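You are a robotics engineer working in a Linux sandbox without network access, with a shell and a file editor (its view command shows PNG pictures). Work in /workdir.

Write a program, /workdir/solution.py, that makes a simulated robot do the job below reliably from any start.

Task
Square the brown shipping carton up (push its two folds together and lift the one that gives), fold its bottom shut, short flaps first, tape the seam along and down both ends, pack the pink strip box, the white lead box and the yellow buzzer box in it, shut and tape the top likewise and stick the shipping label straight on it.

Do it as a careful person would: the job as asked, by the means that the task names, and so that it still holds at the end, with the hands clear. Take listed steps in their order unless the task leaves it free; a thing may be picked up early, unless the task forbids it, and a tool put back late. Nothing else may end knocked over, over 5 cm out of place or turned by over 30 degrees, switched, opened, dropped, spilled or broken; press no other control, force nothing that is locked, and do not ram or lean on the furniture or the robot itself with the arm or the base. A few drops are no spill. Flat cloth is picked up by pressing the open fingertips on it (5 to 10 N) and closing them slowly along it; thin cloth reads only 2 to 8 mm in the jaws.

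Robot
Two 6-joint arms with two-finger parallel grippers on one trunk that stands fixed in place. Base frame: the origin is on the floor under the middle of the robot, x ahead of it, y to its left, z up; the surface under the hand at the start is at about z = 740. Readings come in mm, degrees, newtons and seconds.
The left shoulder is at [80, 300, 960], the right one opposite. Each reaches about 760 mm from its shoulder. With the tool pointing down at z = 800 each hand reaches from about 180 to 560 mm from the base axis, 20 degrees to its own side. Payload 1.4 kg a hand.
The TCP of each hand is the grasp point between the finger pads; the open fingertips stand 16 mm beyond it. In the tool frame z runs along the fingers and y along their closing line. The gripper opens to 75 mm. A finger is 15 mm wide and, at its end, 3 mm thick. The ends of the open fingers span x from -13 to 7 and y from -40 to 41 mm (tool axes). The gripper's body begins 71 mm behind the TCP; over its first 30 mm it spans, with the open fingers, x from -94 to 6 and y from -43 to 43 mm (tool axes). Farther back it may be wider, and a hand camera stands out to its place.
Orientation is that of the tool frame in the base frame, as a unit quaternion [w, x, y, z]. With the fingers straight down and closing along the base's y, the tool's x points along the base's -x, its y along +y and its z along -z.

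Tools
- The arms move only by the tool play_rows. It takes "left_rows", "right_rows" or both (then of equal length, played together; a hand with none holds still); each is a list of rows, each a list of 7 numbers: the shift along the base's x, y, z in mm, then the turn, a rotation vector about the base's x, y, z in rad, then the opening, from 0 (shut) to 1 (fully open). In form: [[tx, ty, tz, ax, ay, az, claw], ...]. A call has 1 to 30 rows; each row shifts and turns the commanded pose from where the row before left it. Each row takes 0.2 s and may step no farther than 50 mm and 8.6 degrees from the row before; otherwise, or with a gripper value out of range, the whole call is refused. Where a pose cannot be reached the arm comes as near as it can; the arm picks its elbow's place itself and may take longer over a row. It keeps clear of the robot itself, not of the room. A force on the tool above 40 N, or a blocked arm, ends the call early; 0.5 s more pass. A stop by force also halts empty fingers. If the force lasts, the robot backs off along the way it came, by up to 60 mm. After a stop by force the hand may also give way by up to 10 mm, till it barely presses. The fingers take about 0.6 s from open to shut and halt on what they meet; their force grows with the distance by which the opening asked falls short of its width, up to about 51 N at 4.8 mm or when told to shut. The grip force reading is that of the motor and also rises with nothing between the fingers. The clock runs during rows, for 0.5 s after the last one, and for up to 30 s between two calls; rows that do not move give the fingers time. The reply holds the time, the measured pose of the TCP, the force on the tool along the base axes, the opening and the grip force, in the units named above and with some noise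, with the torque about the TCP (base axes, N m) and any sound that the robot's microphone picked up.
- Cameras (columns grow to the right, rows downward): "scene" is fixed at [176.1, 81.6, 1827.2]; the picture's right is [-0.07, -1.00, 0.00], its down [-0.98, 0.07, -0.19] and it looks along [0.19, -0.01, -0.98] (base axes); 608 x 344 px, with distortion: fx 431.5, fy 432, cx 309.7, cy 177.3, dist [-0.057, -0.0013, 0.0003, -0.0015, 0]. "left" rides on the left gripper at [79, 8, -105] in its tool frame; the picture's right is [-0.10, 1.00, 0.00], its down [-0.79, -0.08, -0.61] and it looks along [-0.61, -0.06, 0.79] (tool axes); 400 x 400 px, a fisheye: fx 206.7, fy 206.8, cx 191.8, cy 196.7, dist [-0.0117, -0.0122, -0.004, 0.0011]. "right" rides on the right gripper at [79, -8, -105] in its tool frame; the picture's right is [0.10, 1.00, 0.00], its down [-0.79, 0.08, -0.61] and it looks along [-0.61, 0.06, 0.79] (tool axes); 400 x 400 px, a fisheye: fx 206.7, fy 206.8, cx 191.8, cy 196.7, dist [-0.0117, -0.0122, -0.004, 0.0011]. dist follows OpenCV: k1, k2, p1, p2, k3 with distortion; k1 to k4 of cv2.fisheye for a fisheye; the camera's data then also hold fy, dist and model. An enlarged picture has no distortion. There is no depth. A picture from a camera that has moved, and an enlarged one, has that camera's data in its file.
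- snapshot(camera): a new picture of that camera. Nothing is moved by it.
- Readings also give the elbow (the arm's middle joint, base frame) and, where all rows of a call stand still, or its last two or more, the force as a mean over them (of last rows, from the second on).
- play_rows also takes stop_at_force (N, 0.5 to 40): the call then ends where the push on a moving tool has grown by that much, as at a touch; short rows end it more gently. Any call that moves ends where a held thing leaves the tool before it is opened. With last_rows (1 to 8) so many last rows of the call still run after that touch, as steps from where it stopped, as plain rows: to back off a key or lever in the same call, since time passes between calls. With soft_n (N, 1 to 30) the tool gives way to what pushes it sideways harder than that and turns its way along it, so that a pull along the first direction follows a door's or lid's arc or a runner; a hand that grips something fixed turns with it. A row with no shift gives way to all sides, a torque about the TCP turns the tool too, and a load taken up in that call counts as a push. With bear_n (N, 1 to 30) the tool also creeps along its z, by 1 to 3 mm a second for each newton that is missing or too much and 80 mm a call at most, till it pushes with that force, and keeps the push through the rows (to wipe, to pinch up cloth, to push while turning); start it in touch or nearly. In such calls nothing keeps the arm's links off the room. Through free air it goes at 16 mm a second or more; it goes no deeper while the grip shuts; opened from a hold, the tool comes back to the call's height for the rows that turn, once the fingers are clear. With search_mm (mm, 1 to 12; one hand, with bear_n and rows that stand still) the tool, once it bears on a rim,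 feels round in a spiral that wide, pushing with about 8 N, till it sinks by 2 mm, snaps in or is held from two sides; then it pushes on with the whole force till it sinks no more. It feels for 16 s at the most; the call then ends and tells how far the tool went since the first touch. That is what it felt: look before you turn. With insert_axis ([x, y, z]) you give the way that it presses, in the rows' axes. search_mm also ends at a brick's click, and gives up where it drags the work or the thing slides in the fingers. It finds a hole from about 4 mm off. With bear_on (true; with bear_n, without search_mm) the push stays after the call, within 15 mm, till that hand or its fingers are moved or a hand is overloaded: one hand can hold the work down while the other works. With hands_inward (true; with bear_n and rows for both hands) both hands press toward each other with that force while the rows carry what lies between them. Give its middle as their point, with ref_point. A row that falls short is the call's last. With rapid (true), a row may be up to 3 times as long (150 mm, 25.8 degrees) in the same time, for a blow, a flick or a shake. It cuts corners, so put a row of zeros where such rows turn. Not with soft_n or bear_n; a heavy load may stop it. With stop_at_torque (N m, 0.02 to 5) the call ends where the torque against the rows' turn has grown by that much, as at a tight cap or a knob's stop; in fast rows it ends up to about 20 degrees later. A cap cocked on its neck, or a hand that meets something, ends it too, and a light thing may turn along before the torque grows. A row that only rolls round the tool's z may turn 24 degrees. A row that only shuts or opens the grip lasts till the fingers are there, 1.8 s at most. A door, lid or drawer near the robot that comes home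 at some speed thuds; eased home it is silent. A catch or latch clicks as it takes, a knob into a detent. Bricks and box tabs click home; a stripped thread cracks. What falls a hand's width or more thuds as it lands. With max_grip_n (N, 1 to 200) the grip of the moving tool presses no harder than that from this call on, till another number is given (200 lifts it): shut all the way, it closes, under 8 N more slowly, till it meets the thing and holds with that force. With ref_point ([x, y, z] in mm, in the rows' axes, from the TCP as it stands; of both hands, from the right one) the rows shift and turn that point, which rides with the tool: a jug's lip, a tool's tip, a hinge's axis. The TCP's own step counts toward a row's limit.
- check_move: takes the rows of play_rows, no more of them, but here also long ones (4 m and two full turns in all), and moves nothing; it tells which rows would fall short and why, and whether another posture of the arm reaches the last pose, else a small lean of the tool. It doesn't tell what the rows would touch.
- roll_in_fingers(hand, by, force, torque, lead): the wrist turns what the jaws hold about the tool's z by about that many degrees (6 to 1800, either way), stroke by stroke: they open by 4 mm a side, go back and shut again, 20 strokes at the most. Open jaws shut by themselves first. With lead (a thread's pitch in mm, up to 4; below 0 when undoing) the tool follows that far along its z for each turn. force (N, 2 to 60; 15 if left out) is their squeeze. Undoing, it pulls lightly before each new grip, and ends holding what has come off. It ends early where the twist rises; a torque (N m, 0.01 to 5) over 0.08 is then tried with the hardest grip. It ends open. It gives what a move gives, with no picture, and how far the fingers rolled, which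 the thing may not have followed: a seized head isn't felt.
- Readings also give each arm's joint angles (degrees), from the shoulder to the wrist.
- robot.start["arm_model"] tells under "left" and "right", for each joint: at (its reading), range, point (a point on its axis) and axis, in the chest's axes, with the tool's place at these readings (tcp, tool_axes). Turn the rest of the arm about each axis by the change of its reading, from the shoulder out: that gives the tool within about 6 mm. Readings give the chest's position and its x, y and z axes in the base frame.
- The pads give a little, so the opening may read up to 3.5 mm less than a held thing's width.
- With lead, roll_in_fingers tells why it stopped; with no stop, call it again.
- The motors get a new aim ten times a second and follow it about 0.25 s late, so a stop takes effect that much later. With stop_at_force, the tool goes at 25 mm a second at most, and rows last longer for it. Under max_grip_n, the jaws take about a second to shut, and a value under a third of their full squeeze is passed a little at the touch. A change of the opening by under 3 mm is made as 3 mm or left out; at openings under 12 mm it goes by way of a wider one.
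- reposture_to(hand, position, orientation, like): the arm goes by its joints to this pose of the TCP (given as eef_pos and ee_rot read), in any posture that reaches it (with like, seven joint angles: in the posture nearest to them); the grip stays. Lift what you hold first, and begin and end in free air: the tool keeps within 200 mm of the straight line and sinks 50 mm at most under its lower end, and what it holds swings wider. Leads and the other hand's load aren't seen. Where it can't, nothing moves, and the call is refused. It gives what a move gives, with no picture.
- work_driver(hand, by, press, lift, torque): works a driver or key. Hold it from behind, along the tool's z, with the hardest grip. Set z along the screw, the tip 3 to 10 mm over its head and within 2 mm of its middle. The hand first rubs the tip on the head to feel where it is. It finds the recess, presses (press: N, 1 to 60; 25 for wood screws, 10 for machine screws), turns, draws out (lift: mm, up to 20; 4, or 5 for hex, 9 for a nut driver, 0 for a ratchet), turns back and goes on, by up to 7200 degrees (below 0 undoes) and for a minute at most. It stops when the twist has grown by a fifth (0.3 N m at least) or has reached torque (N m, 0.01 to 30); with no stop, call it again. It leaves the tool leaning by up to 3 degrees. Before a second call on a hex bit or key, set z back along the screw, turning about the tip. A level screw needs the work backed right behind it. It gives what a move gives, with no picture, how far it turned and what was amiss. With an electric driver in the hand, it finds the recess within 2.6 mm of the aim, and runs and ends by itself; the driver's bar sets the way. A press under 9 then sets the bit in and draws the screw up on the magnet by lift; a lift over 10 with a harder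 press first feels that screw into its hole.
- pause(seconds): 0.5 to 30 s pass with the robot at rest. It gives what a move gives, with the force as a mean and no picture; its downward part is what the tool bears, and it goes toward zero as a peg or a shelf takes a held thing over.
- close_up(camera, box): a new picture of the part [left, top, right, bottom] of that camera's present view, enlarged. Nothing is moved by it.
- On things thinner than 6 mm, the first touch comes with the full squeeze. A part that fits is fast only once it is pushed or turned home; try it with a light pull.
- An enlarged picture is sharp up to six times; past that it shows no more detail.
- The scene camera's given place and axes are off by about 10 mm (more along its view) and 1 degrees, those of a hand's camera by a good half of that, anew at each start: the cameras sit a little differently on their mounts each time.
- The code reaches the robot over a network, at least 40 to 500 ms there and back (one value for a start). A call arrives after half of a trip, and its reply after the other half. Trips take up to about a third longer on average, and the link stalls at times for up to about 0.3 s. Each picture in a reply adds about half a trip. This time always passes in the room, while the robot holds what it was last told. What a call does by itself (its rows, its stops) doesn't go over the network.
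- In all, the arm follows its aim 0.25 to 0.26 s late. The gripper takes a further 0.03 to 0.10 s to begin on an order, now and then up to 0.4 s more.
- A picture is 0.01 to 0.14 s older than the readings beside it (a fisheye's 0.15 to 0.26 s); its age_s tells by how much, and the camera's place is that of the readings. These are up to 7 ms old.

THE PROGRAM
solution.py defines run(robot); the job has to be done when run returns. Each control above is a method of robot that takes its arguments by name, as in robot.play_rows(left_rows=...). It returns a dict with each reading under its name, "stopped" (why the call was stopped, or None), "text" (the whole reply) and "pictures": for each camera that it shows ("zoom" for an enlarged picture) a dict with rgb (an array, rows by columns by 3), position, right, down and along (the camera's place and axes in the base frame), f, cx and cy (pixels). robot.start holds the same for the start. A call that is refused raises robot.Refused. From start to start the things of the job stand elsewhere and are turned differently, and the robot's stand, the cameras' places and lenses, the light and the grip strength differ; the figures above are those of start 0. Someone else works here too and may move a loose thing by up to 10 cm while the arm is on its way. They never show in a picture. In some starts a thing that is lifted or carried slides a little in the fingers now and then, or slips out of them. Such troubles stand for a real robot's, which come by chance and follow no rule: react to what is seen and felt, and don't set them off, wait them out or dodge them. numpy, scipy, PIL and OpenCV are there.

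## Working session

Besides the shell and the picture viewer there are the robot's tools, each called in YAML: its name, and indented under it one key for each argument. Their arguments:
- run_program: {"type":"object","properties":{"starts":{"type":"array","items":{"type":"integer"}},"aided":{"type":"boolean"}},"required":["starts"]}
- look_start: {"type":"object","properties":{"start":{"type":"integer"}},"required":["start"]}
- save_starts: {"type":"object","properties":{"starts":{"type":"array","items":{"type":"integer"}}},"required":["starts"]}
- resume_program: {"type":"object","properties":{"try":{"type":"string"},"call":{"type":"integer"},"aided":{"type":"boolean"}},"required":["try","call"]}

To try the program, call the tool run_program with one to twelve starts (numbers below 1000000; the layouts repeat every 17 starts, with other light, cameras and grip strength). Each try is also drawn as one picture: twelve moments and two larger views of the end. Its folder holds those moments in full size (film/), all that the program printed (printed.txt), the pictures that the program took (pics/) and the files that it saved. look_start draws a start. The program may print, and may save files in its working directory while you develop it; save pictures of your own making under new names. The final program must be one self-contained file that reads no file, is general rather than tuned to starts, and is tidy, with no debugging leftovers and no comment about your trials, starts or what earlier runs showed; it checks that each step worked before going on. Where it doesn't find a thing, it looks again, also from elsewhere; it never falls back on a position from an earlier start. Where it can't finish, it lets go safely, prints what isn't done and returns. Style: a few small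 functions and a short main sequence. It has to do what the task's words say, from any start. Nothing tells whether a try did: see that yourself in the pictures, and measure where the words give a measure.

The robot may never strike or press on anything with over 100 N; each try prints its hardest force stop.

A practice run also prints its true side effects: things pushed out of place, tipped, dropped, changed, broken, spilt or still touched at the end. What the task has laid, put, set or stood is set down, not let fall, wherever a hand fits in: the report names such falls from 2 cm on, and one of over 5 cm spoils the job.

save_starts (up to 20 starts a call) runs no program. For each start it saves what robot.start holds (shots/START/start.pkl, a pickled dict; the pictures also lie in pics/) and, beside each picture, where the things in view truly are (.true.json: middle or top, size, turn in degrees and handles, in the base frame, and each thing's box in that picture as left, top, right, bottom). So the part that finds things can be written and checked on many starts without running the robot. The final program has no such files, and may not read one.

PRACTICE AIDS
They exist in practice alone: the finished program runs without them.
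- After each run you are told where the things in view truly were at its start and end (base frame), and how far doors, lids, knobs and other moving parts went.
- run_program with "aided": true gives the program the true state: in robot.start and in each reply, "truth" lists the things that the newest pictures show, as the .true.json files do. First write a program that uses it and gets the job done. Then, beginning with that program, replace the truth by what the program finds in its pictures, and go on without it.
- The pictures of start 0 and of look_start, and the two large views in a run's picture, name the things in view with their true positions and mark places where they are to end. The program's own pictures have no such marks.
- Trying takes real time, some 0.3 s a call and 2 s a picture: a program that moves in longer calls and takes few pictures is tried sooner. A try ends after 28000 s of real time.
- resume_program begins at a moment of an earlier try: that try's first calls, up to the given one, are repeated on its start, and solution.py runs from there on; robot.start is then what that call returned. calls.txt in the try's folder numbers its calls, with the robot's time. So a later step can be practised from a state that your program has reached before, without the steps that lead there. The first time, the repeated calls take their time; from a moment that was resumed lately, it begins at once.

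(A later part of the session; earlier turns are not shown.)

```bash
cd /workdir; cat fin/job.py
```

```text
from world import *

LYING = pose((0, 0, 0), turn(X, 90))
BOTTOM_UP, UPRIGHT = TABLE + 178, TABLE + 103
BOX_PLACES = {'white': ((-52, 14), 34, 10), 'yellow': ((61, 14), -26, -18), 'pink': ((0, -12), 0, -2)}
GUN_BALLS = vec((-135, -17, 0, 22), (-95, -17, 0, 22), (-50, -17, 0, 25), (36, 8, 0, 58), (100, -30, 0, 30), (138, -48, 0, 28))
TAPE_RUN = {'up': [(126, -52, 25), (126, -34, 25), (126, -16, 25)],
            'over': [(132, -4, 25), (132, 22, 24), (112, 26, 23), (96, 24, 22), (94, 20, 22)],
            'first half': [(92, 14, 22), (65, 14, 21), (35, 14, 20), (5, 14, 18)],
            'second half': [(-25, 14, 6), (-60, 14, -10), (-92, 14, -25)],
            'edge': [(-104, 14, -30)],
            'round': [(-120, 22, -38), (-138, 16, -48), (-138, -16, -55), (-134, -22, -55)],
            'down': [(-126, -22, -55), (-126, -40, -55), (-126, -56, -55)],
            'cut': [(-132, -58, -28)],
            'away': [(-160, -72, -25)]}
TIPPING = [(0, 882), (15, 898), (30, 903), (45, 898), (60, 880), (72, 855), (80, 835), (82, 819)]


def carry(arm, grip=None, spheres=(), weight=0.0, middle=NONE, point=None):
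    """Tell an arm what it holds with this grip, or that it is empty."""
    back = np.eye(4) if grip is None else inv(grip)
    arm.held = [(*apply(back, sphere[:3]), sphere[3]) for sphere in spheres]
    arm.weight, arm.weight_at, arm.point = weight, apply(back, middle), TIP if point is None else apply(back, point)


def box_balls(name):
    return [(x * (BOXES[name][0] / 2 - 25), 0, 0, 30) for x in (-1, 0, 1)]


def grip_ease(rig, name, B, grip):
    return ease(rig, 'left', [shifted(B @ grip, z * Z) for z in (0, 55)], solid(rig, name), 75)


def packing_grip(rig, name, B):
    """The grip on a box at B with which it goes into the carton, and how easily the hand takes it."""
    grips = [pose(R=turn(Z, a)) @ box_grip(BOXES[name], *BOX_PLACES[name][1:]) for a in (0, 180)]
    return max(((grip, grip_ease(rig, name, B, grip)) for grip in grips), key=lambda g: g[1])


def pick_box(rig, name, grip):
    """Lift a box with the left hand; tells whether the hand has it."""
    left = rig.arms['left']
    B = reach_thing(rig, 'left', name, lambda B: shifted(B @ grip, 60 * Z), 1)
    for height in (27, 0):
        rig.move({'left': shifted(B @ grip, height * Z)}, speed=60)
        rig.settle('left')
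    if arrived(rig, 'left'):
        rig.grip({'left': 0}, max_grip_n=25)
    status(rig, 'grip', ['left'])  #D
    if abs(left.width - BOXES[name][1] + 1) < 4:
        carry(left, grip, box_balls(name), 1.5)
        del rig.blocks[name]
        lift(rig, 'left', by=52 * Z)
        if abs(left.width - BOXES[name][1] + 1) < 4:
            return True
    carry(left)
    rig.grip({'left': 1}, max_grip_n=200)
    lift(rig, 'left', by=60 * Z)
    locate(rig, name)
    return False


def release_box(rig, name):
    left = rig.arms['left']
    carry(left)
    rig.move({'left': shifted(left.at(), 1 * Z)})
    rig.grip({'left': (BOXES[name][1] + 13) / 75}, max_grip_n=200)


def out_of_the_way(rig, name, B):
    corners = apply(B, CUBE * BOXES[name] / 2)
    return corners[:, 1].min() > 280 or corners[:, 0].min() > 570 and corners[:, 1].min() > 100


def parking(rig, name):
    """A grip on a box and a free place on the left, out of the carton's way, from which the box can be packed."""
    size, B = BOXES[name], rig.things[name]
    others = [rig.blocks[other] for other in BOXES if other != name and other in rig.blocks]

    def grip_for(flip, off, tilt, side):
        grip = box_grip(size, off, tilt)
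        return pose(R=turn(Z, flip)) @ about(grip[:3, 3], X, side) @ grip

    def spot_worth(spot):
        P = pose((*spot[:2], B[2, 3]), turn(Z, spot[2]))
        rim = apply(P, block(size))
        if not out_of_the_way(rig, name, P) or rim[:, 0].min() < rig.edge + 10 or clearance(np.c_[rim, np.full(len(rim), 22)], others) < 0:
            return -99
        return min(packing_grip(rig, name, P)[1], ease(rig, 'left', [shifted(P @ grip, z * Z) for z in (0, 55)], solid(rig, name), 75))
    grips = itertools.product((0, 180), (0, -20, 20), range(-60, 41, 10), (0, -12, 12))
    way, value = choose(grips, lambda g: 0.04 * abs(g[1]) + 0.06 * abs(g[2]) + 0.3 * abs(g[3]), lambda g: grip_ease(rig, name, B, grip_for(*g)))
    grip = grip_for(*way)
    spots = itertools.product(range(240, 641, 20), range(310, 511, 15), range(0, 360, 20))
    spot, room = choose(spots, lambda s: 0.01 * np.hypot(s[0] - B[0, 3], s[1] - 400) + 0.5 * abs(np.sin(np.radians(s[2]))), spot_worth)
    log('parking', name, way, '%.0f' % value, spot, '%.0f' % room)  #D
    return (grip, pose((*spot[:2], B[2, 3]), turn(Z, spot[2]))) if min(value, room) > 0 else None


def clear_site(rig):
    """Move the boxes that are in the carton's way, or that cannot be packed from where they are."""
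    for _ in range(7):
        awkward = [name for name in BOXES for B in [rig.things[name]] if not out_of_the_way(rig, name, B) or packing_grip(rig, name, B)[1] < 3]
        if not awkward:
            return
        plans = ((name, parking(rig, name)) for name in sorted(awkward, key=lambda name: -rig.things[name][1, 3]))
        name, (grip, P) = next(((name, plan) for name, plan in plans if plan), (None, (None, None)))
        check(name, 'no free place for the boxes')
        if pick_box(rig, name, grip):
            rig.travel('left', shifted(P @ grip, 52 * Z), speed=120)
            rig.move({'left': shifted(P @ grip, 12 * Z)}, speed=70)
            rig.settle('left')
            rig.move({'left': shifted(P @ grip, -4 * Z)}, speed=30)
            release_box(rig, name)
            lift(rig, 'left', by=60 * Z)
            remember(rig, name, P)
            locate(rig, name)
    raise Failed('the boxes could not be moved aside')


def lying_carton(middle, walls=2):
    """The carton whose flat outline has this middle, with its walls at an angle."""
    flat = Carton(pose((*middle[:2, 3], TABLE + 6.6), middle[:3, :3]) @ pose((-2, -50.5, 0), turn(X, 90)), walls=2)
    return flat.changed(walls=walls)


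def under(carton):
    """The frame on the table under the middle of a lying carton's lower wall."""
    return carton.S @ pose(-carton.slant() - (0, 2, 50.5), turn(X, -90))


def lip_hover(S):
    return lip_tool(S, 8, -28) @ pose((16, 0, -12))


def squaring_poses(S):
    carton = Carton(S, walls=2)
    folds, square = fold_tools(under(carton), 0, (10, 14)), carton.changed(walls=87).S @ pose(-50 * X)
    return {'left': [folds['left'], lip_hover(square), lip_tool(square, 22)], 'right': [folds['right']]}


def draw_flat(rig):
    """Press on the flat carton with both hands and draw it to where it can be squared up."""
    S, will_do = site(rig, lying_carton(seam_frame(400, -35, TABLE, 5)), squaring_poses, (0, 7, -7, 14))
    goal = pose((*apply(S, (2, 0, -50.5))[:2], TABLE + 5), S[:3, :3] @ turn(X, -90))
    for _ in range(7):
        T = rig.things['flat']
        if will_do(lying_carton(T).S):
            return
        far, angle = gap(T, goal)
        step = blend(T, goal, min(1, 45 / max(angle, 1)))
        across = turn(Z, azimuth_of(step[:3, :3] @ T[0, :3]) / -2) @ Y
        spots = {hand: apply(inv(T), T[:3, 3] + SIDE[hand] * 95 * across) + 6 * Z for hand in SIDE}

        def presses(F, up=0):
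            return {hand: natural(hand, p, np.interp(np.linalg.norm(p - arm_base(hand)), (480, 600), (5, 24))) for hand in SIDE for p in [apply(F, spots[hand] + up * Z)]}
        for hand, P in presses(T, 55).items():
            rig.travel(hand, P, 0)
        if gap(T, locate(rig, 'flat'))[0] > 20:
            continue
        rig.move(presses(T, 10))
        rig.settle(*SIDE)
        rig.move(presses(T), push=dict.fromkeys(SIDE, -6 * Z), speed=30)
        for s in np.r_[np.linspace(0.15, 1, 3 + int(far / 50)), 1]:
            goals = presses(pose(blend(T, step, s)[:3, 3], blend(T, step, s * s)[:3, :3]))
            ahead = {hand: (apply(P, TIP) - apply(rig.arms[hand].at(), TIP)) * (1, 1, 0) for hand, P in goals.items()}
            pushes = {hand: 3.5 * way / max(8, np.linalg.norm(way)) - 6 * Z for hand, way in ahead.items()}
            rig.firm({hand: [P] for hand, P in goals.items()}, pushes, dict.fromkeys(SIDE, Z), speed=60)
        status(rig, 'drawn')  #D
        rig.relax(*SIDE)
        rig.move({hand: arm.at() for hand, arm in rig.arms.items()}, push=dict.fromkeys(SIDE, NONE))
        lift(rig, *SIDE, by=55 * Z)
        remember(rig, 'flat', step)
        locate(rig, 'flat')
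    raise Failed('the flat carton could not be drawn into place')


def span(rig):
    return np.linalg.norm(np.subtract(*(apply(arm.at(), TIP) for arm in rig.arms.values())))


def push_folds(rig, effort):
    """Stand a left finger behind one fold, push the other against it and lift that one as it gives."""
    start = rig.carton.angles['walls'] * (rig.carton.angles['walls'] > 6)
    reach(rig, lambda S: fold_tools(under(rig.carton), start, (12, 14), 50), {'left': 0, 'right': 0.16}, 'walls')
    F, u = under(rig.carton), rig.carton.S[:3, 0]

    def push_to(angle, force):
        rig.move(fold_tools(F, angle), push={'left': force * u - 5 * Z, 'right': -force * turn(F[:3, 1], -0.33 * angle) @ u}, speed=40)
    rig.move(fold_tools(F, start, (7, 11), 14), speed=70)
    rig.settle(*SIDE)
    rig.move(fold_tools(F, start, (6, 10)), push={'left': -4 * Z, 'right': -1.5 * Z * (start == 0)}, speed=30)
    F = shifted(F, u * (apply(inv(F) @ rig.arms['left'].at(), TIP)[0] + 115))
    rig.move(fold_tools(F, start, (0, -4)), push={'left': 3 * u - 5 * Z, 'right': -4 * u - Z}, speed=25)
    status(rig, 'touch')  #D
    flat = span(rig)
    for angle, force in ((1, effort), (7, effort), (12, effort - 2), (18, 13), (25, 10), (45, 7), (70, 5), (86, 4)):
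        if angle > start:
            push_to(angle, force)
            log('    span', angle, '%.0f' % (flat - span(rig)))  #D
        if angle == 45 and start == 0 and flat - span(rig) < 12:
            push_to(20, 3)
            push_to(4, 1)
            break
    status(rig, 'squared')  #D
    rig.move({'left': rig.arms['left'].aim, 'right': shifted(rig.arms['right'].aim, -3 * Z)}, push={'left': -2 * Z, 'right': -0.5 * u - 5 * Z})
    rig.move({'left': shifted(rig.arms['left'].aim, -45 * u)}, push={'left': -Z}, speed=50)
    status(rig, 'left off')  #D
    lift(rig, 'left', by=-15 * u + 70 * Z)
    see_carton(rig, 'walls', walls=86 if angle > 45 else 2)


def square_up(rig):
    """Square the lying carton; the right hand ends holding its walls upright."""
    note_carton(rig, lying_carton(rig.things.pop('flat')))
    del rig.blocks['flat']
    for effort in (20, 24, 27, 27):
        push_folds(rig, effort)
        if rig.carton.angles['walls'] > 70:
            return
        lift(rig, 'right', by=30 * rig.carton.S[:3, 0] + 50 * Z)
        see_carton(rig, 'walls')
    raise Failed('the carton did not square up')


def stand_up(rig, goal, along, leaving={}):
    """Take the lying carton by a place along its upper flap and stand it on the goal, while the other hand may leave it."""
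    left = rig.arms['left']
    reach(rig, lambda S: {'left': lip_hover(far_wall_frame(rig) @ pose(along * X))}, 0.8, *(['walls'] if leaving else []))
    check(rig.carton.angles['walls'] > 60, 'the carton has fallen flat again')
    S = far_wall_frame(rig) @ pose(along * X)
    pivot = apply(S, (0, -79, -103 if rig.carton.angles['other'] else -178))

    def tilted(angle, off):
        edge = apply(S, (0, 77, 77))
        return shifted(lip_tool(S, off), apply(about(pivot, S[:3, 0], -angle), edge) - edge)
    rig.move({'left': [shifted(lip_tool(S, 10, 0), -12 * S[:3, 0]), lip_tool(S, 22)]}, speed=50)
    rig.settle('left')
    rig.move({'left': tilted(1, 11)}, {'left': 26 / 75}, speed=60)
    rig.move({'left': [tilted(8, 6), tilted(16, 2), tilted(24, 0)], **leaving}, {'left': 0}, dict.fromkeys(leaving, NONE), speed=160)
    status(rig, 'lip', ['left'])  #D
    check(1.5 < left.width < 6, 'the flap was not caught')
    if leaving:
        rig.move({'right': shifted(rig.arms['right'].aim, 90 * S[:3, 0] + 40 * S[:3, 2] - 20 * Z), 'left': shifted(left.aim, 25 * Z)})
    first, last = left.aim, hang_tool(goal @ pose(along * X))
    rig.move({'left': [shifted(blend(first, last, s), (46 * np.sin(np.pi * s) + 24 * s) * Z) for s in np.linspace(0, 1, 7)[1:]]})
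    rig.settle('left')
    rig.grip({'left': 0}, max_grip_n=3)
    rig.move({'left': last}, speed=25)
    rig.settle('left', tries=2)
    rig.grip({'left': 0}, max_grip_n=200)
    status(rig, 'stood', ['left'])  #D


def far_wall_frame(rig):
    """The opening as it will be when the walls are square and the far wall has stayed in place."""
    return rig.carton.S @ pose(rig.carton.slant() - 77 * Y)


def by_far_wall(S, **angles):
    """The carton whose far wall stands as that of a square carton at S does."""
    return Carton(S @ pose(77 * Y - Carton(S, **angles).slant()), **angles)


def long_flap_poses(S):
    return {'left': [flap_tool(S, 0, 70, 155), flap_tool(S, 69), flap_tool(S, 66, 62, 150)],
            'right': [bridge_tool(S, (-52, -44, 2)), near_tool(S, -14, 60)]}


def stand_bottom_up(rig):
    """Stand the squared carton on its top flaps, and bend its corners past square so that they stay open."""
    left, right = rig.arms['left'], rig.arms['right']
    goal = site(rig, Carton(seam_frame(385, -40, BOTTOM_UP)), lambda S: {'left': [hang_tool(S @ pose(-50 * X)), flap_tool(S, 69)], 'right': [end_tool(S, 'right', (70, 81, 97), 42)]})[0]
    u = rig.carton.S[:3, 0]
    stand_up(rig, goal, -50, {'right': [shifted(right.aim, 30 * u + 40 * Z), shifted(right.aim, 70 * u + 50 * Z)]})
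    note_carton(rig, by_far_wall(goal, walls=40))
    see_carton(rig, 'walls')
    S = far_wall_frame(rig)
    rig.travel('right', end_tool(S, 'right', (70, 81, 97), 42), 0.5)
    rig.settle('right')
    rig.move({'right': end_tool(S, 'right', (40, 81, 46), 42)}, speed=60)
    rig.settle('right')
    rig.move({'right': end_tool(S, 'right', (40, 77, 46), 42)}, {'right': 0}, rest=3)
    status(rig, 'handover')  #D
    check(1.5 < right.width < 6, 'the carton was not handed over')
    rig.grip({'left': 40 / 75})
    rig.move({'left': [shifted(left.aim, S[:3, :3] @ by) for by in ((-35, 0, 40), (-80, -15, 55), (-130, -40, 55))], 'right': right.aim}, push={'left': NONE, 'right': -2 * Z})
    see_carton(rig, 'walls')
    S, walls = far_wall_frame(rig), rig.carton.angles['walls']
    rig.travel('left', wall_tool(S, walls, 60, 40), 1)
    rig.move({'left': wall_tool(S, walls, 35)})
    rig.settle('left')
    rig.move({'left': [wall_tool(S, angle) for angle in np.linspace(walls, 122, 12)]}, push={'left': 3 * S[:3, 0]}, speed=60)
    rig.move({'left': end_tool(S, 'left', (185, -28, 10), 48)}, push={'left': NONE}, speed=70)
    note_carton(rig, by_far_wall(S, walls=69))
    see_carton(rig, 'walls')


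def fold_short_flaps(rig, *hands):
    """Each hand pushes the short flap at its end in and down into the opening."""
    for _ in range(3):
        S = far_wall_frame(rig)
        for hand in hands:
< truncated lines 303-388 >
...4, 40)), bridge_tool(S, (20, -44, 100))]}, push={'right': NONE})
    rig.move({'left': [flap_tool(S, angle) for angle in (52, 62, 69)]}, spin=14)
    note_carton(rig, rig.carton.changed(far=68, left=89, right=89))
    S = push_near_flap(rig)
    rig.move({'right': end_tool(S, 'right', (-10, 0, 14), 34), 'left': left.aim}, push={'right': -4 * Z}, speed=30)
    rig.grip({'left': 16 / 75})
    rig.move({'left': [flap_tool(S, 68, 58, 112), flap_tool(S, 66, 62, 150)]}, speed=40)
    rig.move({'right': end_tool(S, 'right', (-10, 0, 3), 34)}, {'right': 40 / 75}, {'right': -14 * Z}, speed=30)
    see_carton(rig, 'far', 'near', near=90, far=90)  #D
    rig.move({'right': [end_tool(S, 'right', p, 34) for p in ((0, 0, 40), (40, 0, 85))]}, push={'right': NONE})
    see_carton(rig, 'far', 'near', near=46, far=46)
    check(min(rig.carton.angles['near'], rig.carton.angles['far']) > 30, 'the long flaps did not fold')


def slide_carton(rig, goal, will_do):
    """Take the standing carton between the open jaws by two opposite edges and slide it to the goal."""
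    def corners(S, out=0, up=0):
        return {hand: shifted(corner_tool(S, hand, out), up * Z) for hand in SIDE}

    def squeeze(S):
        return {hand: SIDE[hand] * 6 * S[:3, :3] @ unit((114, -79, 0)) for hand in SIDE}
    for _ in range(4):
        if will_do(rig.carton.S):
            return
        S = reach(rig, lambda S: corners(S, 42, 15), 0.75)
        rig.move(corners(S, 16))
        rig.settle(*SIDE)
        rig.move(corners(S), push=squeeze(S), speed=30)
        way = [blend(S, goal, s) for s in np.linspace(0, 1, 7)[1:]]
        rig.move({hand: [corners(G)[hand] for G in way] for hand in SIDE}, push={hand: [squeeze(G)[hand] for G in way] for hand in SIDE}, speed=60)
        rig.settle(*SIDE, within=3, tries=2)
        status(rig, 'slid')  #D
        rig.move({hand: [corners(goal, 16)[hand], corners(goal, 42, 15)[hand]] for hand in SIDE}, push=dict.fromkeys(SIDE, NONE), speed=60)
        see_carton(rig, expected=goal)
    check((gap(rig.carton.S, goal) < vec(35, 10)).all(), 'the carton could not be slid into place')


def pick_gun(rig, grip):
    right = rig.arms['right']
    for _ in range(3):
        G = reach_thing(rig, 'right', 'gun', lambda G: shifted(G @ grip, 80 * Z), 0.75)
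        for height in (32, 0):
            rig.move({'right': shifted(G @ grip, height * Z)}, speed=70)
            rig.settle('right')
        if arrived(rig, 'right'):
            rig.grip({'right': 0})
            carry(right, grip, GUN_BALLS, 4.7, (20, -5, 0), ROLLER)
        lift(rig, 'right', by=30 * Z)
        status(rig, 'gun', ['right'])  #D
        if 12 < right.width < 35:
            del rig.blocks['gun']
            return G
        carry(right)
        rig.grip({'right': 0.75})
        lift(rig, 'right')
    raise Failed('the tape gun could not be picked up')


def put_gun(rig, G, grip):
    right = rig.arms['right']
    rig.move({'right': shifted(G @ grip, 18 * Z)}, speed=80)
    rig.settle('right')
    rig.move({'right': shifted(G @ grip, -3 * Z)}, speed=30)
    carry(right)
    rig.move({'right': G @ grip})
    rig.grip({'right': 0.75})
    lift(rig, 'right', by=80 * Z)
    remember(rig, 'gun', G)


def turning_grip(rig, G):
    """The grip by which the gun is moved from or to its own place G."""
    grips = {tilt: tool((-58, -17, -6), slanted(0, tilt), x=-X, point=NONE) for tilt in range(25, 51, 5)}
    return grips[choose(grips, lambda tilt: 0.1 * tilt, lambda tilt: min(rig.arms['right'].margin(shifted(G @ grips[tilt], z * Z)) for z in (0, 80)))[0]]


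def shift_gun(rig, goal, grip):
    """Set the gun, which lies on its side, down elsewhere; returns where it lay."""
    G = pick_gun(rig, grip)
    rig.move({'right': [shifted(blend(G, goal, s) @ grip, 30 * Z) for s in (0.25, 0.5, 0.75, 1)]})
    put_gun(rig, goal, grip)
    return G


def gun_bulk(G):
    return np.c_[apply(G, GUN_BALLS[:, :3]), GUN_BALLS[:, 3]]


def gun_stand(rig):
    """A place near the gun's own from which the hand can take it the way that taping needs."""
    home, blocks = rig.things['gun'], solid(rig, 'gun', 'carton')
    turning = turning_grip(rig, home)

    def worth(change):
        G = slid(home, change)
        parts = gun_bulk(G)
        fits = min(-315 - (parts[:, 1] + parts[:, 3]).max(), parts[3, 0] - rig.edge - 70, parts[2, 0] - rig.edge, parts[:, 1].min() - rig.wall + 1270) + 10
        fits = min(fits, clearance(parts, blocks[1:]) - 5, *(clearance(gun_bulk(blend(home, G, s)), blocks[1:]) - min(5, clearance(gun_bulk(home), blocks[1:])) + 10 for s in (0.2, 0.4, 0.7)))
        return fits if fits < 0 else min(fits, *(ease(rig, 'right', [shifted(G @ grip, z * Z) for z in (0, 80)], blocks, 56) for grip in (turning, GRIP_TO_TAPE)))
    change, value = choose(itertools.product(range(-220, 81, 20), range(-140, 161, 20), range(0, 91, 10)), lambda c: 0.02 * np.linalg.norm(c), worth)
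    log('gun stand', change, '%.0f' % value)  #D
    return slid(home, change)


def taping_poses(S):
    run = [TAPE_RUN[part][-1] for part in ('second half', 'round', 'down', 'away')] + [(140, -52, 25)]
    return {'right': [gun_at(S, *step) @ GRIP_TO_TAPE for step in run], 'left': [end_tool(S, 'left', (80, 0, 3), 34), side_tool(S, (10, 100, 25))]}


def gun_room(S, blocks):
    """How far the running gun keeps from the room, the robot and the arm that holds the carton."""
    start, end = ([gun_bulk(gun_at(S, *step)) for step in steps] for steps in ([(150, -52, 25)], TAPE_RUN['round'][1:3] + TAPE_RUN['down'][2:]))
    return min(clearance(np.vstack(start), blocks[1:]), clearance(np.vstack(end), blocks[1:], whole_arm('left', side_tool(S, (40, 50, 0)), 0)) + 12)


def run_gun(rig, S, part, pressing=NONE, speed=35):
    """Run the roller along a part of the seam, pressing with a force given in the carton's axes."""
    force = S[:3, :3] @ pressing
    bearing = {'right': unit(force)} if force.any() else None
    rig.firm({'right': [gun_at(S, *step) @ rig.gun_grip for step in TAPE_RUN[part]]}, {'right': force}, bearing, speed=speed, spin=14 if part == 'cut' else 25)
    gunlog(rig, S, part)  #D


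def tape_seam(rig):
    """Hold the long flaps down and tape up one end, along the seam and down the other end."""
    left, right = rig.arms['left'], rig.arms['right']
    usual = Carton(seam_frame(390, -80, rig.carton.S[2, 3], 45), **rig.carton.angles)
    slide_carton(rig, *site(rig, usual, taping_poses, (0, -8, 8, -16, 16, -24), gun_room))
    go_to_posture(rig, 'left')
    if rig.gun_home is None:
        rig.gun_home = shift_gun(rig, gun_stand(rig), turning_grip(rig, rig.things['gun']))
    stand, rig.gun_grip = pick_gun(rig, GRIP_TO_TAPE), GRIP_TO_TAPE
    lift(rig, 'right', by=90 * Z)
    S = reach(rig, lambda S: {'left': end_tool(S, 'left', (80, 0, 68), 34)}, 1, 'near', 'far')
    rig.move({'left': end_tool(S, 'left', (80, 0, 20), 34)}, push={'left': -6 * Z}, speed=40)
    rig.move({'left': end_tool(S, 'left', (80, 0, 3), 34)}, {'left': 40 / 75}, {'left': -14 * Z}, speed=30)
    note_carton(rig, rig.carton.changed(near=90, far=90))
    rig.travel('right', gun_at(S, 160, -30, 25) @ rig.gun_grip)
    rig.settle('right')
    S = see_carton(rig, 'near', 'far')
    check(min(rig.carton.angles['near'], rig.carton.angles['far']) > 75, 'the long flaps are not held shut')
    gunlog(rig, S, 'ready')  #D
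    rig.move({'right': gun_at(S, 140, -52, 25) @ rig.gun_grip})
    rig.settle('right')
    run_gun(rig, S, 'up', -5 * X, 25)
    run_gun(rig, S, 'over')
    run_gun(rig, S, 'first half', -5 * Z)
    rig.move({'left': [shifted(left.aim, 25 * Z), shifted(left.aim, 35 * Z + 70 * S[:3, 1]), side_tool(S, (-50, 135, 25))]}, {'left': 0}, {'left': NONE})
    run_gun(rig, S, 'second half', -5 * Z)
    rig.move({'left': [side_tool(S, (10, 100, 25)), side_tool(S, (40, 50, 25))]})
    rig.move({'left': side_tool(S, (40, 50, 0))}, push={'left': -12 * Z}, speed=40)
    run_gun(rig, S, 'edge', -5 * Z)
    run_gun(rig, S, 'round')
    run_gun(rig, S, 'down', 5 * X, 25)
    run_gun(rig, S, 'cut', 3 * X)
    rig.relax('right')
    run_gun(rig, S, 'away', speed=30)
    rig.relax('right')
    rig.move({'left': [side_tool(S, (40, 55, 30)), side_tool(S, (-30, 130, 30))]}, push={'left': NONE})
    go_to_posture(rig, 'left')
    lift(rig, 'right', by=150 * Z)
    rig.travel('right', shifted(stand @ rig.gun_grip, 70 * Z))
    put_gun(rig, stand, rig.gun_grip)
    see_carton(rig, 'near', 'far')
    check(min(rig.carton.angles['near'], rig.carton.angles['far']) > 75, 'the tape does not hold the seam')


def tipping_poses(S):
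    frames = [pose((*S[:2, 3], z), S[:3, :3] @ turn(X, -angle)) for angle, z in TIPPING[::2] + TIPPING[-1:]]
    return {hand: [clamp_tool(K, hand, 15) for K in frames] for hand in SIDE}


def packing_tool(S, name, height=0):
    """The hand with a box at this height over its place in the carton; it leans, as it is wider than the box."""
    (along, lean), off, tilt = BOX_PLACES[name]
    aside = np.sign(lean) * np.interp(height, (48, 130), (16, 6))
    T = S @ pose((along, aside, BOXES[name][2] / 2 - 92 + height), turn(Z, 180)) @ box_grip(BOXES[name], off, tilt)
    T = about(T[:3, 3], S[:3, 1], np.interp(height, (85, 130, 180), (tilt, min(tilt, 0), min(tilt, -6))) - tilt) @ T
    return about(T[:3, 3] + 72 * Z, S[:3, 0], lean * np.interp(height, (48, 130), (1, 0))) @ T


def packing_poses(S):
    folding = {hand: [end_tool(S, hand, SHORT_FOLD[0][:3], *SHORT_FOLD[0][3:])] for hand in SIDE}
    return {**folding, 'left': folding['left'] + [packing_tool(S, name, 180) for name in BOXES]}


def turn_over(rig):
    """Tip the carton on its side between both hands, then stand it up by a top flap."""
    goal, will_do = site(rig, Carton(seam_frame(415, 0, BOTTOM_UP), **rig.carton.angles), tipping_poses)
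    slide_carton(rig, goal, will_do)
    clear_site(rig)

    def clamps(K, out=0):
        return {hand: clamp_tool(K, hand, out) for hand in SIDE}
    K = reach(rig, lambda S: clamps(shifted(S, -51.5 * Z), 30), 0.73) @ pose(-51.5 * Z)
    rig.move(clamps(K, 12))
    rig.settle(*SIDE)
    rig.move(clamps(K), push={hand: SIDE[hand] * 10 * K[:3, 0] for hand in SIDE}, speed=30)
    way = [pose((*G[:2, 3], z), G[:3, :3] @ turn(X, -angle)) for angle, z in TIPPING for G in [blend(K, goal, angle / 82)]]
    rig.move({hand: [clamps(G)[hand] for G in way] for hand in SIDE}, speed=60)
    status(rig, 'tipped')  #D
    rig.move({hand: [clamps(way[-1], 12)[hand], shifted(clamps(way[-1], 25)[hand], 20 * Z)] for hand in SIDE}, push=dict.fromkeys(SIDE, NONE), speed=60)
    rig.carton = Carton(pose((*goal[:2, 3], TABLE + 79), goal[:3, :3] @ turn(X, -90)) @ pose(50.5 * Z), **rig.carton.angles).turned_over()
    see_carton(rig)
    lift(rig, *SIDE, by=70 * Z)
    go_to_posture(rig, 'right')
    place = site(rig, Carton(seam_frame(385, 45, UPRIGHT), other=90), packing_poses)[0]
    stand_up(rig, place, -5)
    rig.move({'left': rig.arms['left'].aim}, {'left': 0.7}, {'left': NONE}, rest=2)
    lift(rig, 'left', by=-55 * rig.arms['left'].aim[:3, 2])
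    see_carton(rig, *FLAPS, expected=place)


def lower_box(rig, name):
    """Lower the held box to the carton's floor; tells whether it got there."""
    left = rig.arms['left']
    S = reach(rig, lambda S: {'left': packing_tool(S, name, 180)}, None)
    for height in (130, 85, 48, 22, -2):
        rig.move({'left': packing_tool(S, name, height)}, speed=70 if height > 30 else 35)
        rig.settle('left', tries=2 if height > 0 else 0)
        status(rig, 'down %d' % height, ['left'])  #D
        if left.at()[2, 3] > left.aim[2, 3] + 13:
            rig.move({'left': [packing_tool(S, name, back) for back in (48, 85, 130, 180) if back > height]})
            return False
    release_box(rig, name)
    rig.move({'left': [packing_tool(S, name, height) for height in (35, 85, 130, 175)]})
    return True


def pack(rig):
    """Set the three boxes down side by side in the carton."""
    for name in BOX_PLACES:
        check(any(pick_box(rig, name, packing_grip(rig, name, rig.things[name])[0]) for _ in range(4)), 'the %s box could not be picked up' % name)
        check(any(lower_box(rig, name) for _ in range(3)), 'the %s box does not go into the carton' % name)
        del rig.things[name]
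        see_carton(rig)
        boxlog(rig)  #D


def label_tool(S, grip, back, height):
    return S @ pose((-back, -33, height + 2), turn(Z, 180)) @ grip


def stick_label(rig):
    """Pull the label off the feeder, lay it on the top along the seam and press it on."""
    right, F = rig.arms['right'], rig.things['label']
    ways = itertools.product(range(-40, 41, 10), (30, 22, 38, 46))
    way, value = choose(ways, lambda w: 0.1 * abs(w[0]) + 0.2 * abs(w[1] - 30), lambda w: ease(rig, 'right', [F @ label_grip(*w, deep) for deep in (-30, 14)], solid(rig, 'label'), 40))
    log('label grip', way, value)  #D
    grip = label_grip(way[0], way[1] + 2)
    usual = Carton(seam_frame(400, 20, UPRIGHT, 0), **rig.carton.angles)
    slide_carton(rig, *site(rig, usual, lambda S: {'right': [label_tool(S, grip, 23, 110), label_tool(S, grip, 0, 6), label_tool(S, grip, -50, 22)]}, range(-30, 31, 10)))
    go_to_posture(rig, 'left')
    F = reach_thing(rig, 'right', 'label', lambda F: F @ label_grip(*way, -30), 40 / 75)
    rig.move({'right': F @ label_grip(*way)}, speed=40)
    rig.settle('right')
    rig.grip({'right': 0})
    rig.move({'right': [shifted(right.aim, -25 * F[:3, 0] + 20 * Z), shifted(right.aim, -40 * F[:3, 0] + 120 * Z)]}, speed=50)
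    labellog(rig, 'up')  #D
    right.held = [(-3, 0, 40, 42), (-3, 0, 90, 42)]
    S = reach(rig, lambda S: {'right': label_tool(S, grip, 23, 112)}, None)
    labellog(rig, 'over')  #D
    for back, height in ((23, 85), (15, 60), (5, 35), (0, 15), (0, 6)):
        rig.move({'right': label_tool(S, grip, back, height)}, speed=40)
        rig.settle('right')

    def dab(along, height):
        return aimed(apply(S, (along, -33, height + 5)), -68, 48)
    rig.travel('left', dab(-40, 40), 0)
    rig.move({'left': dab(-40, 0)}, push={'left': -7 * Z}, speed=30)
    rig.move({'right': label_tool(S, grip, 0, 11)}, {'right': 14 / 75})
    rig.move({'right': shifted(label_tool(S, grip, 0, 22), -47 * unit(right.aim[:3, 2] * (1, 1, 0)))}, speed=30)
    right.held = ()
    lift(rig, 'right', by=70 * S[:3, 0] + 50 * Z)
    for along in (0, 40):
        lift(rig, 'left', by=14 * Z)
        rig.move({'left': dab(along, 14)})
        rig.move({'left': dab(along, 0)}, push={'left': -7 * Z}, speed=30)
        status(rig, 'dab', ['left'])  #D
    lift(rig, 'left')
    labellog(rig, 'end')  #D


def put_gun_back(rig):
    shift_gun(rig, rig.gun_home, turning_grip(rig, rig.gun_home))


def withdraw(rig):
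    for hand in SIDE:
        go_to_posture(rig, hand)


STEPS = [survey, clear_site, draw_flat, square_up, stand_bottom_up, fold_bottom_short_flaps, fold_long_flaps, tape_seam, turn_over, pack,
         fold_top_short_flaps, fold_long_flaps, tape_seam, put_gun_back, stick_label, withdraw]
```

```bash
cd /workdir; sed -n 296,392p fin/job.py
```

```text
def fold_short_flaps(rig, *hands):
    """Each hand pushes the short flap at its end in and down into the opening."""
    for _ in range(3):
        S = far_wall_frame(rig)
        for hand in hands:
            rig.travel(hand, shifted(end_tool(S, hand, SHORT_FOLD[0][:3], *SHORT_FOLD[0][3:]), 12 * Z), 0)
        see_carton(rig, 'walls', *hands)
        S = far_wall_frame(rig)
        way = {hand: [end_tool(S, hand, s[:3], *s[3:]) for s in SHORT_FOLD] for hand in hands}
        push = {hand: [S[:3, :3] @ turn(Y, SIDE[hand] * a) @ (SIDE[hand] * f, 0, 0) for f, a in ((4, 0), (5, 10), (4, 35), (3, 65), (3, 90), (3, 105))] for hand in hands}
        rig.move({hand: way[hand][0] for hand in hands})
        rig.settle(*hands)
        rig.move({hand: way[hand][1:4] for hand in hands}, push={hand: push[hand][:3] for hand in hands}, speed=22)
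        rig.move({hand: way[hand][4:] for hand in hands}, push={hand: push[hand][3:] for hand in hands}, speed=30)
        status(rig, 'short', hands)  #D
        rig.move({hand: [end_tool(S, hand, p, 42) for p in ((75, 0, 25), (150, 10, 70))] for hand in hands}, push=dict.fromkeys(hands, NONE), speed=70)
        rig.carton = Carton(S, **{**rig.carton.angles, 'walls': 90, **dict.fromkeys(hands, 62)})
        see_carton(rig, 'walls', *hands)
        if min(rig.carton.angles[hand] for hand in hands) > 42:
            return
    raise Failed('a short flap did not fold')


def take_far_flap(rig):
    left = rig.arms['left']
    for _ in range(3):
        S = reach(rig, lambda S: {'left': flap_tool(S, rig.carton.angles['far'], 66, 140)}, 0.75, 'far')
        rig.move({'left': flap_tool(S, rig.carton.angles['far'])}, speed=60)
        rig.settle('left')
        rig.grip({'left': 0})
        status(rig, 'far flap', ['left'])  #D
        if 1.5 < left.width < 6:
            return
        rig.move({'left': flap_tool(S, rig.carton.angles['far'], 66, 140)}, {'left': 0.75})
    raise Failed('the long flap was not caught')


def fold_bottom_short_flaps(rig):
    fold_short_flaps(rig, 'left')
    take_far_flap(rig)
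    S = rig.carton.S
    rig.grip({'right': 0.8})
    rig.move({'right': [end_tool(S, 'right', p, 42) for p in ((70, 77, 80), (120, 68, 92), (160, 45, 85))]}, push={'right': NONE})
    fold_short_flaps(rig, 'right')


def fold_top_short_flaps(rig):
    fold_short_flaps(rig, *SIDE)
    take_far_flap(rig)


def push_near_flap(rig):
    """Push the near flap round its crease, as hard as it needs, while the left hand holds against it."""
    left, right = rig.arms['left'], rig.arms['right']
    S = reach(rig, lambda S: {'right': shifted(near_tool(S, -14, 60), 40 * Z)}, 1, 'far', 'near')
    rig.move({'right': near_tool(S, -14, 60)})
    rig.settle('right')
    rig.move({'right': near_tool(S, 0, 60)}, speed=40)
    held, angle, force = inv(left.at()) @ S, 0, 6
    left.point = apply(held, (-20, 25, 19))
    for _ in range(14):
        across, down = force * np.cos(np.radians(angle)), force * np.sin(np.radians(angle)) + 1.5
        rig.move({'right': near_tool(S, angle + 8, 60), 'left': left.aim}, push={'right': across * S[:3, 1] - down * Z, 'left': (2 - across) * S[:3, 1]}, speed=40)
        tip = apply(inv(left.at() @ held) @ right.at(), TIP) + 39 * Y
        reached = np.degrees(np.arctan2(tip[1] + 5, tip[2]))
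        log('    near', '%.0f %.0f' % (reached, force), tip)  #D
        angle, force = max(angle, reached), np.clip(force + 0.25 * (angle + 7 - reached), 4, 12)
        if angle > 44:
            break
    rig.move({'left': left.aim, 'right': near_tool(S, angle + 6, 58)}, push={'left': NONE, 'right': -4 * Z}, speed=40)
    left.point = TIP
    S = see_carton(rig, 'far', 'near', near=60)
    check(rig.carton.angles['near'] > 40, 'the near long flap did not fold')
    return S


def fold_long_flaps(rig):
    """With the far flap in the left hand: fold it over the short flaps, push the near one after it and crease both."""
    left, S = rig.arms['left'], rig.carton.S
    goal, will_do = site(rig, Carton(seam_frame(405, -55, S[2, 3]), **rig.carton.angles), long_flap_poses, (0, -5, -10))
    if not will_do(S):
        held = inv(S) @ left.aim
        rig.firm({'left': [blend(S, goal, s) @ held for s in (0.3, 0.6, 1, 1)]}, speed=60)
        rig.relax('left')
        see_carton(rig, expected=goal)
    S = reach(rig, lambda S: {'right': bridge_tool(S, (20, -34, 100))}, 0)
    rig.move({'right': bridge_tool(S, (-50, -44, 55)), 'left': flap_tool(S)})
    rig.settle('right')
    rig.move({'right': bridge_tool(S, (-52, -44, 2))}, push={'right': -4 * Z}, speed=40)
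    rig.move({'left': [flap_tool(S, angle) for angle in (14, 27, 40)]}, push={'left': NONE}, spin=14)
    rig.move({'right': [bridge_tool(S, (-40, -44, 40)), bridge_tool(S, (20, -44, 100))]}, push={'right': NONE})
    rig.move({'left': [flap_tool(S, angle) for angle in (52, 62, 69)]}, spin=14)
    note_carton(rig, rig.carton.changed(far=68, left=89, right=89))
    S = push_near_flap(rig)
    rig.move({'right': end_tool(S, 'right', (-10, 0, 14), 34), 'left': left.aim}, push={'right': -4 * Z}, speed=30)
```

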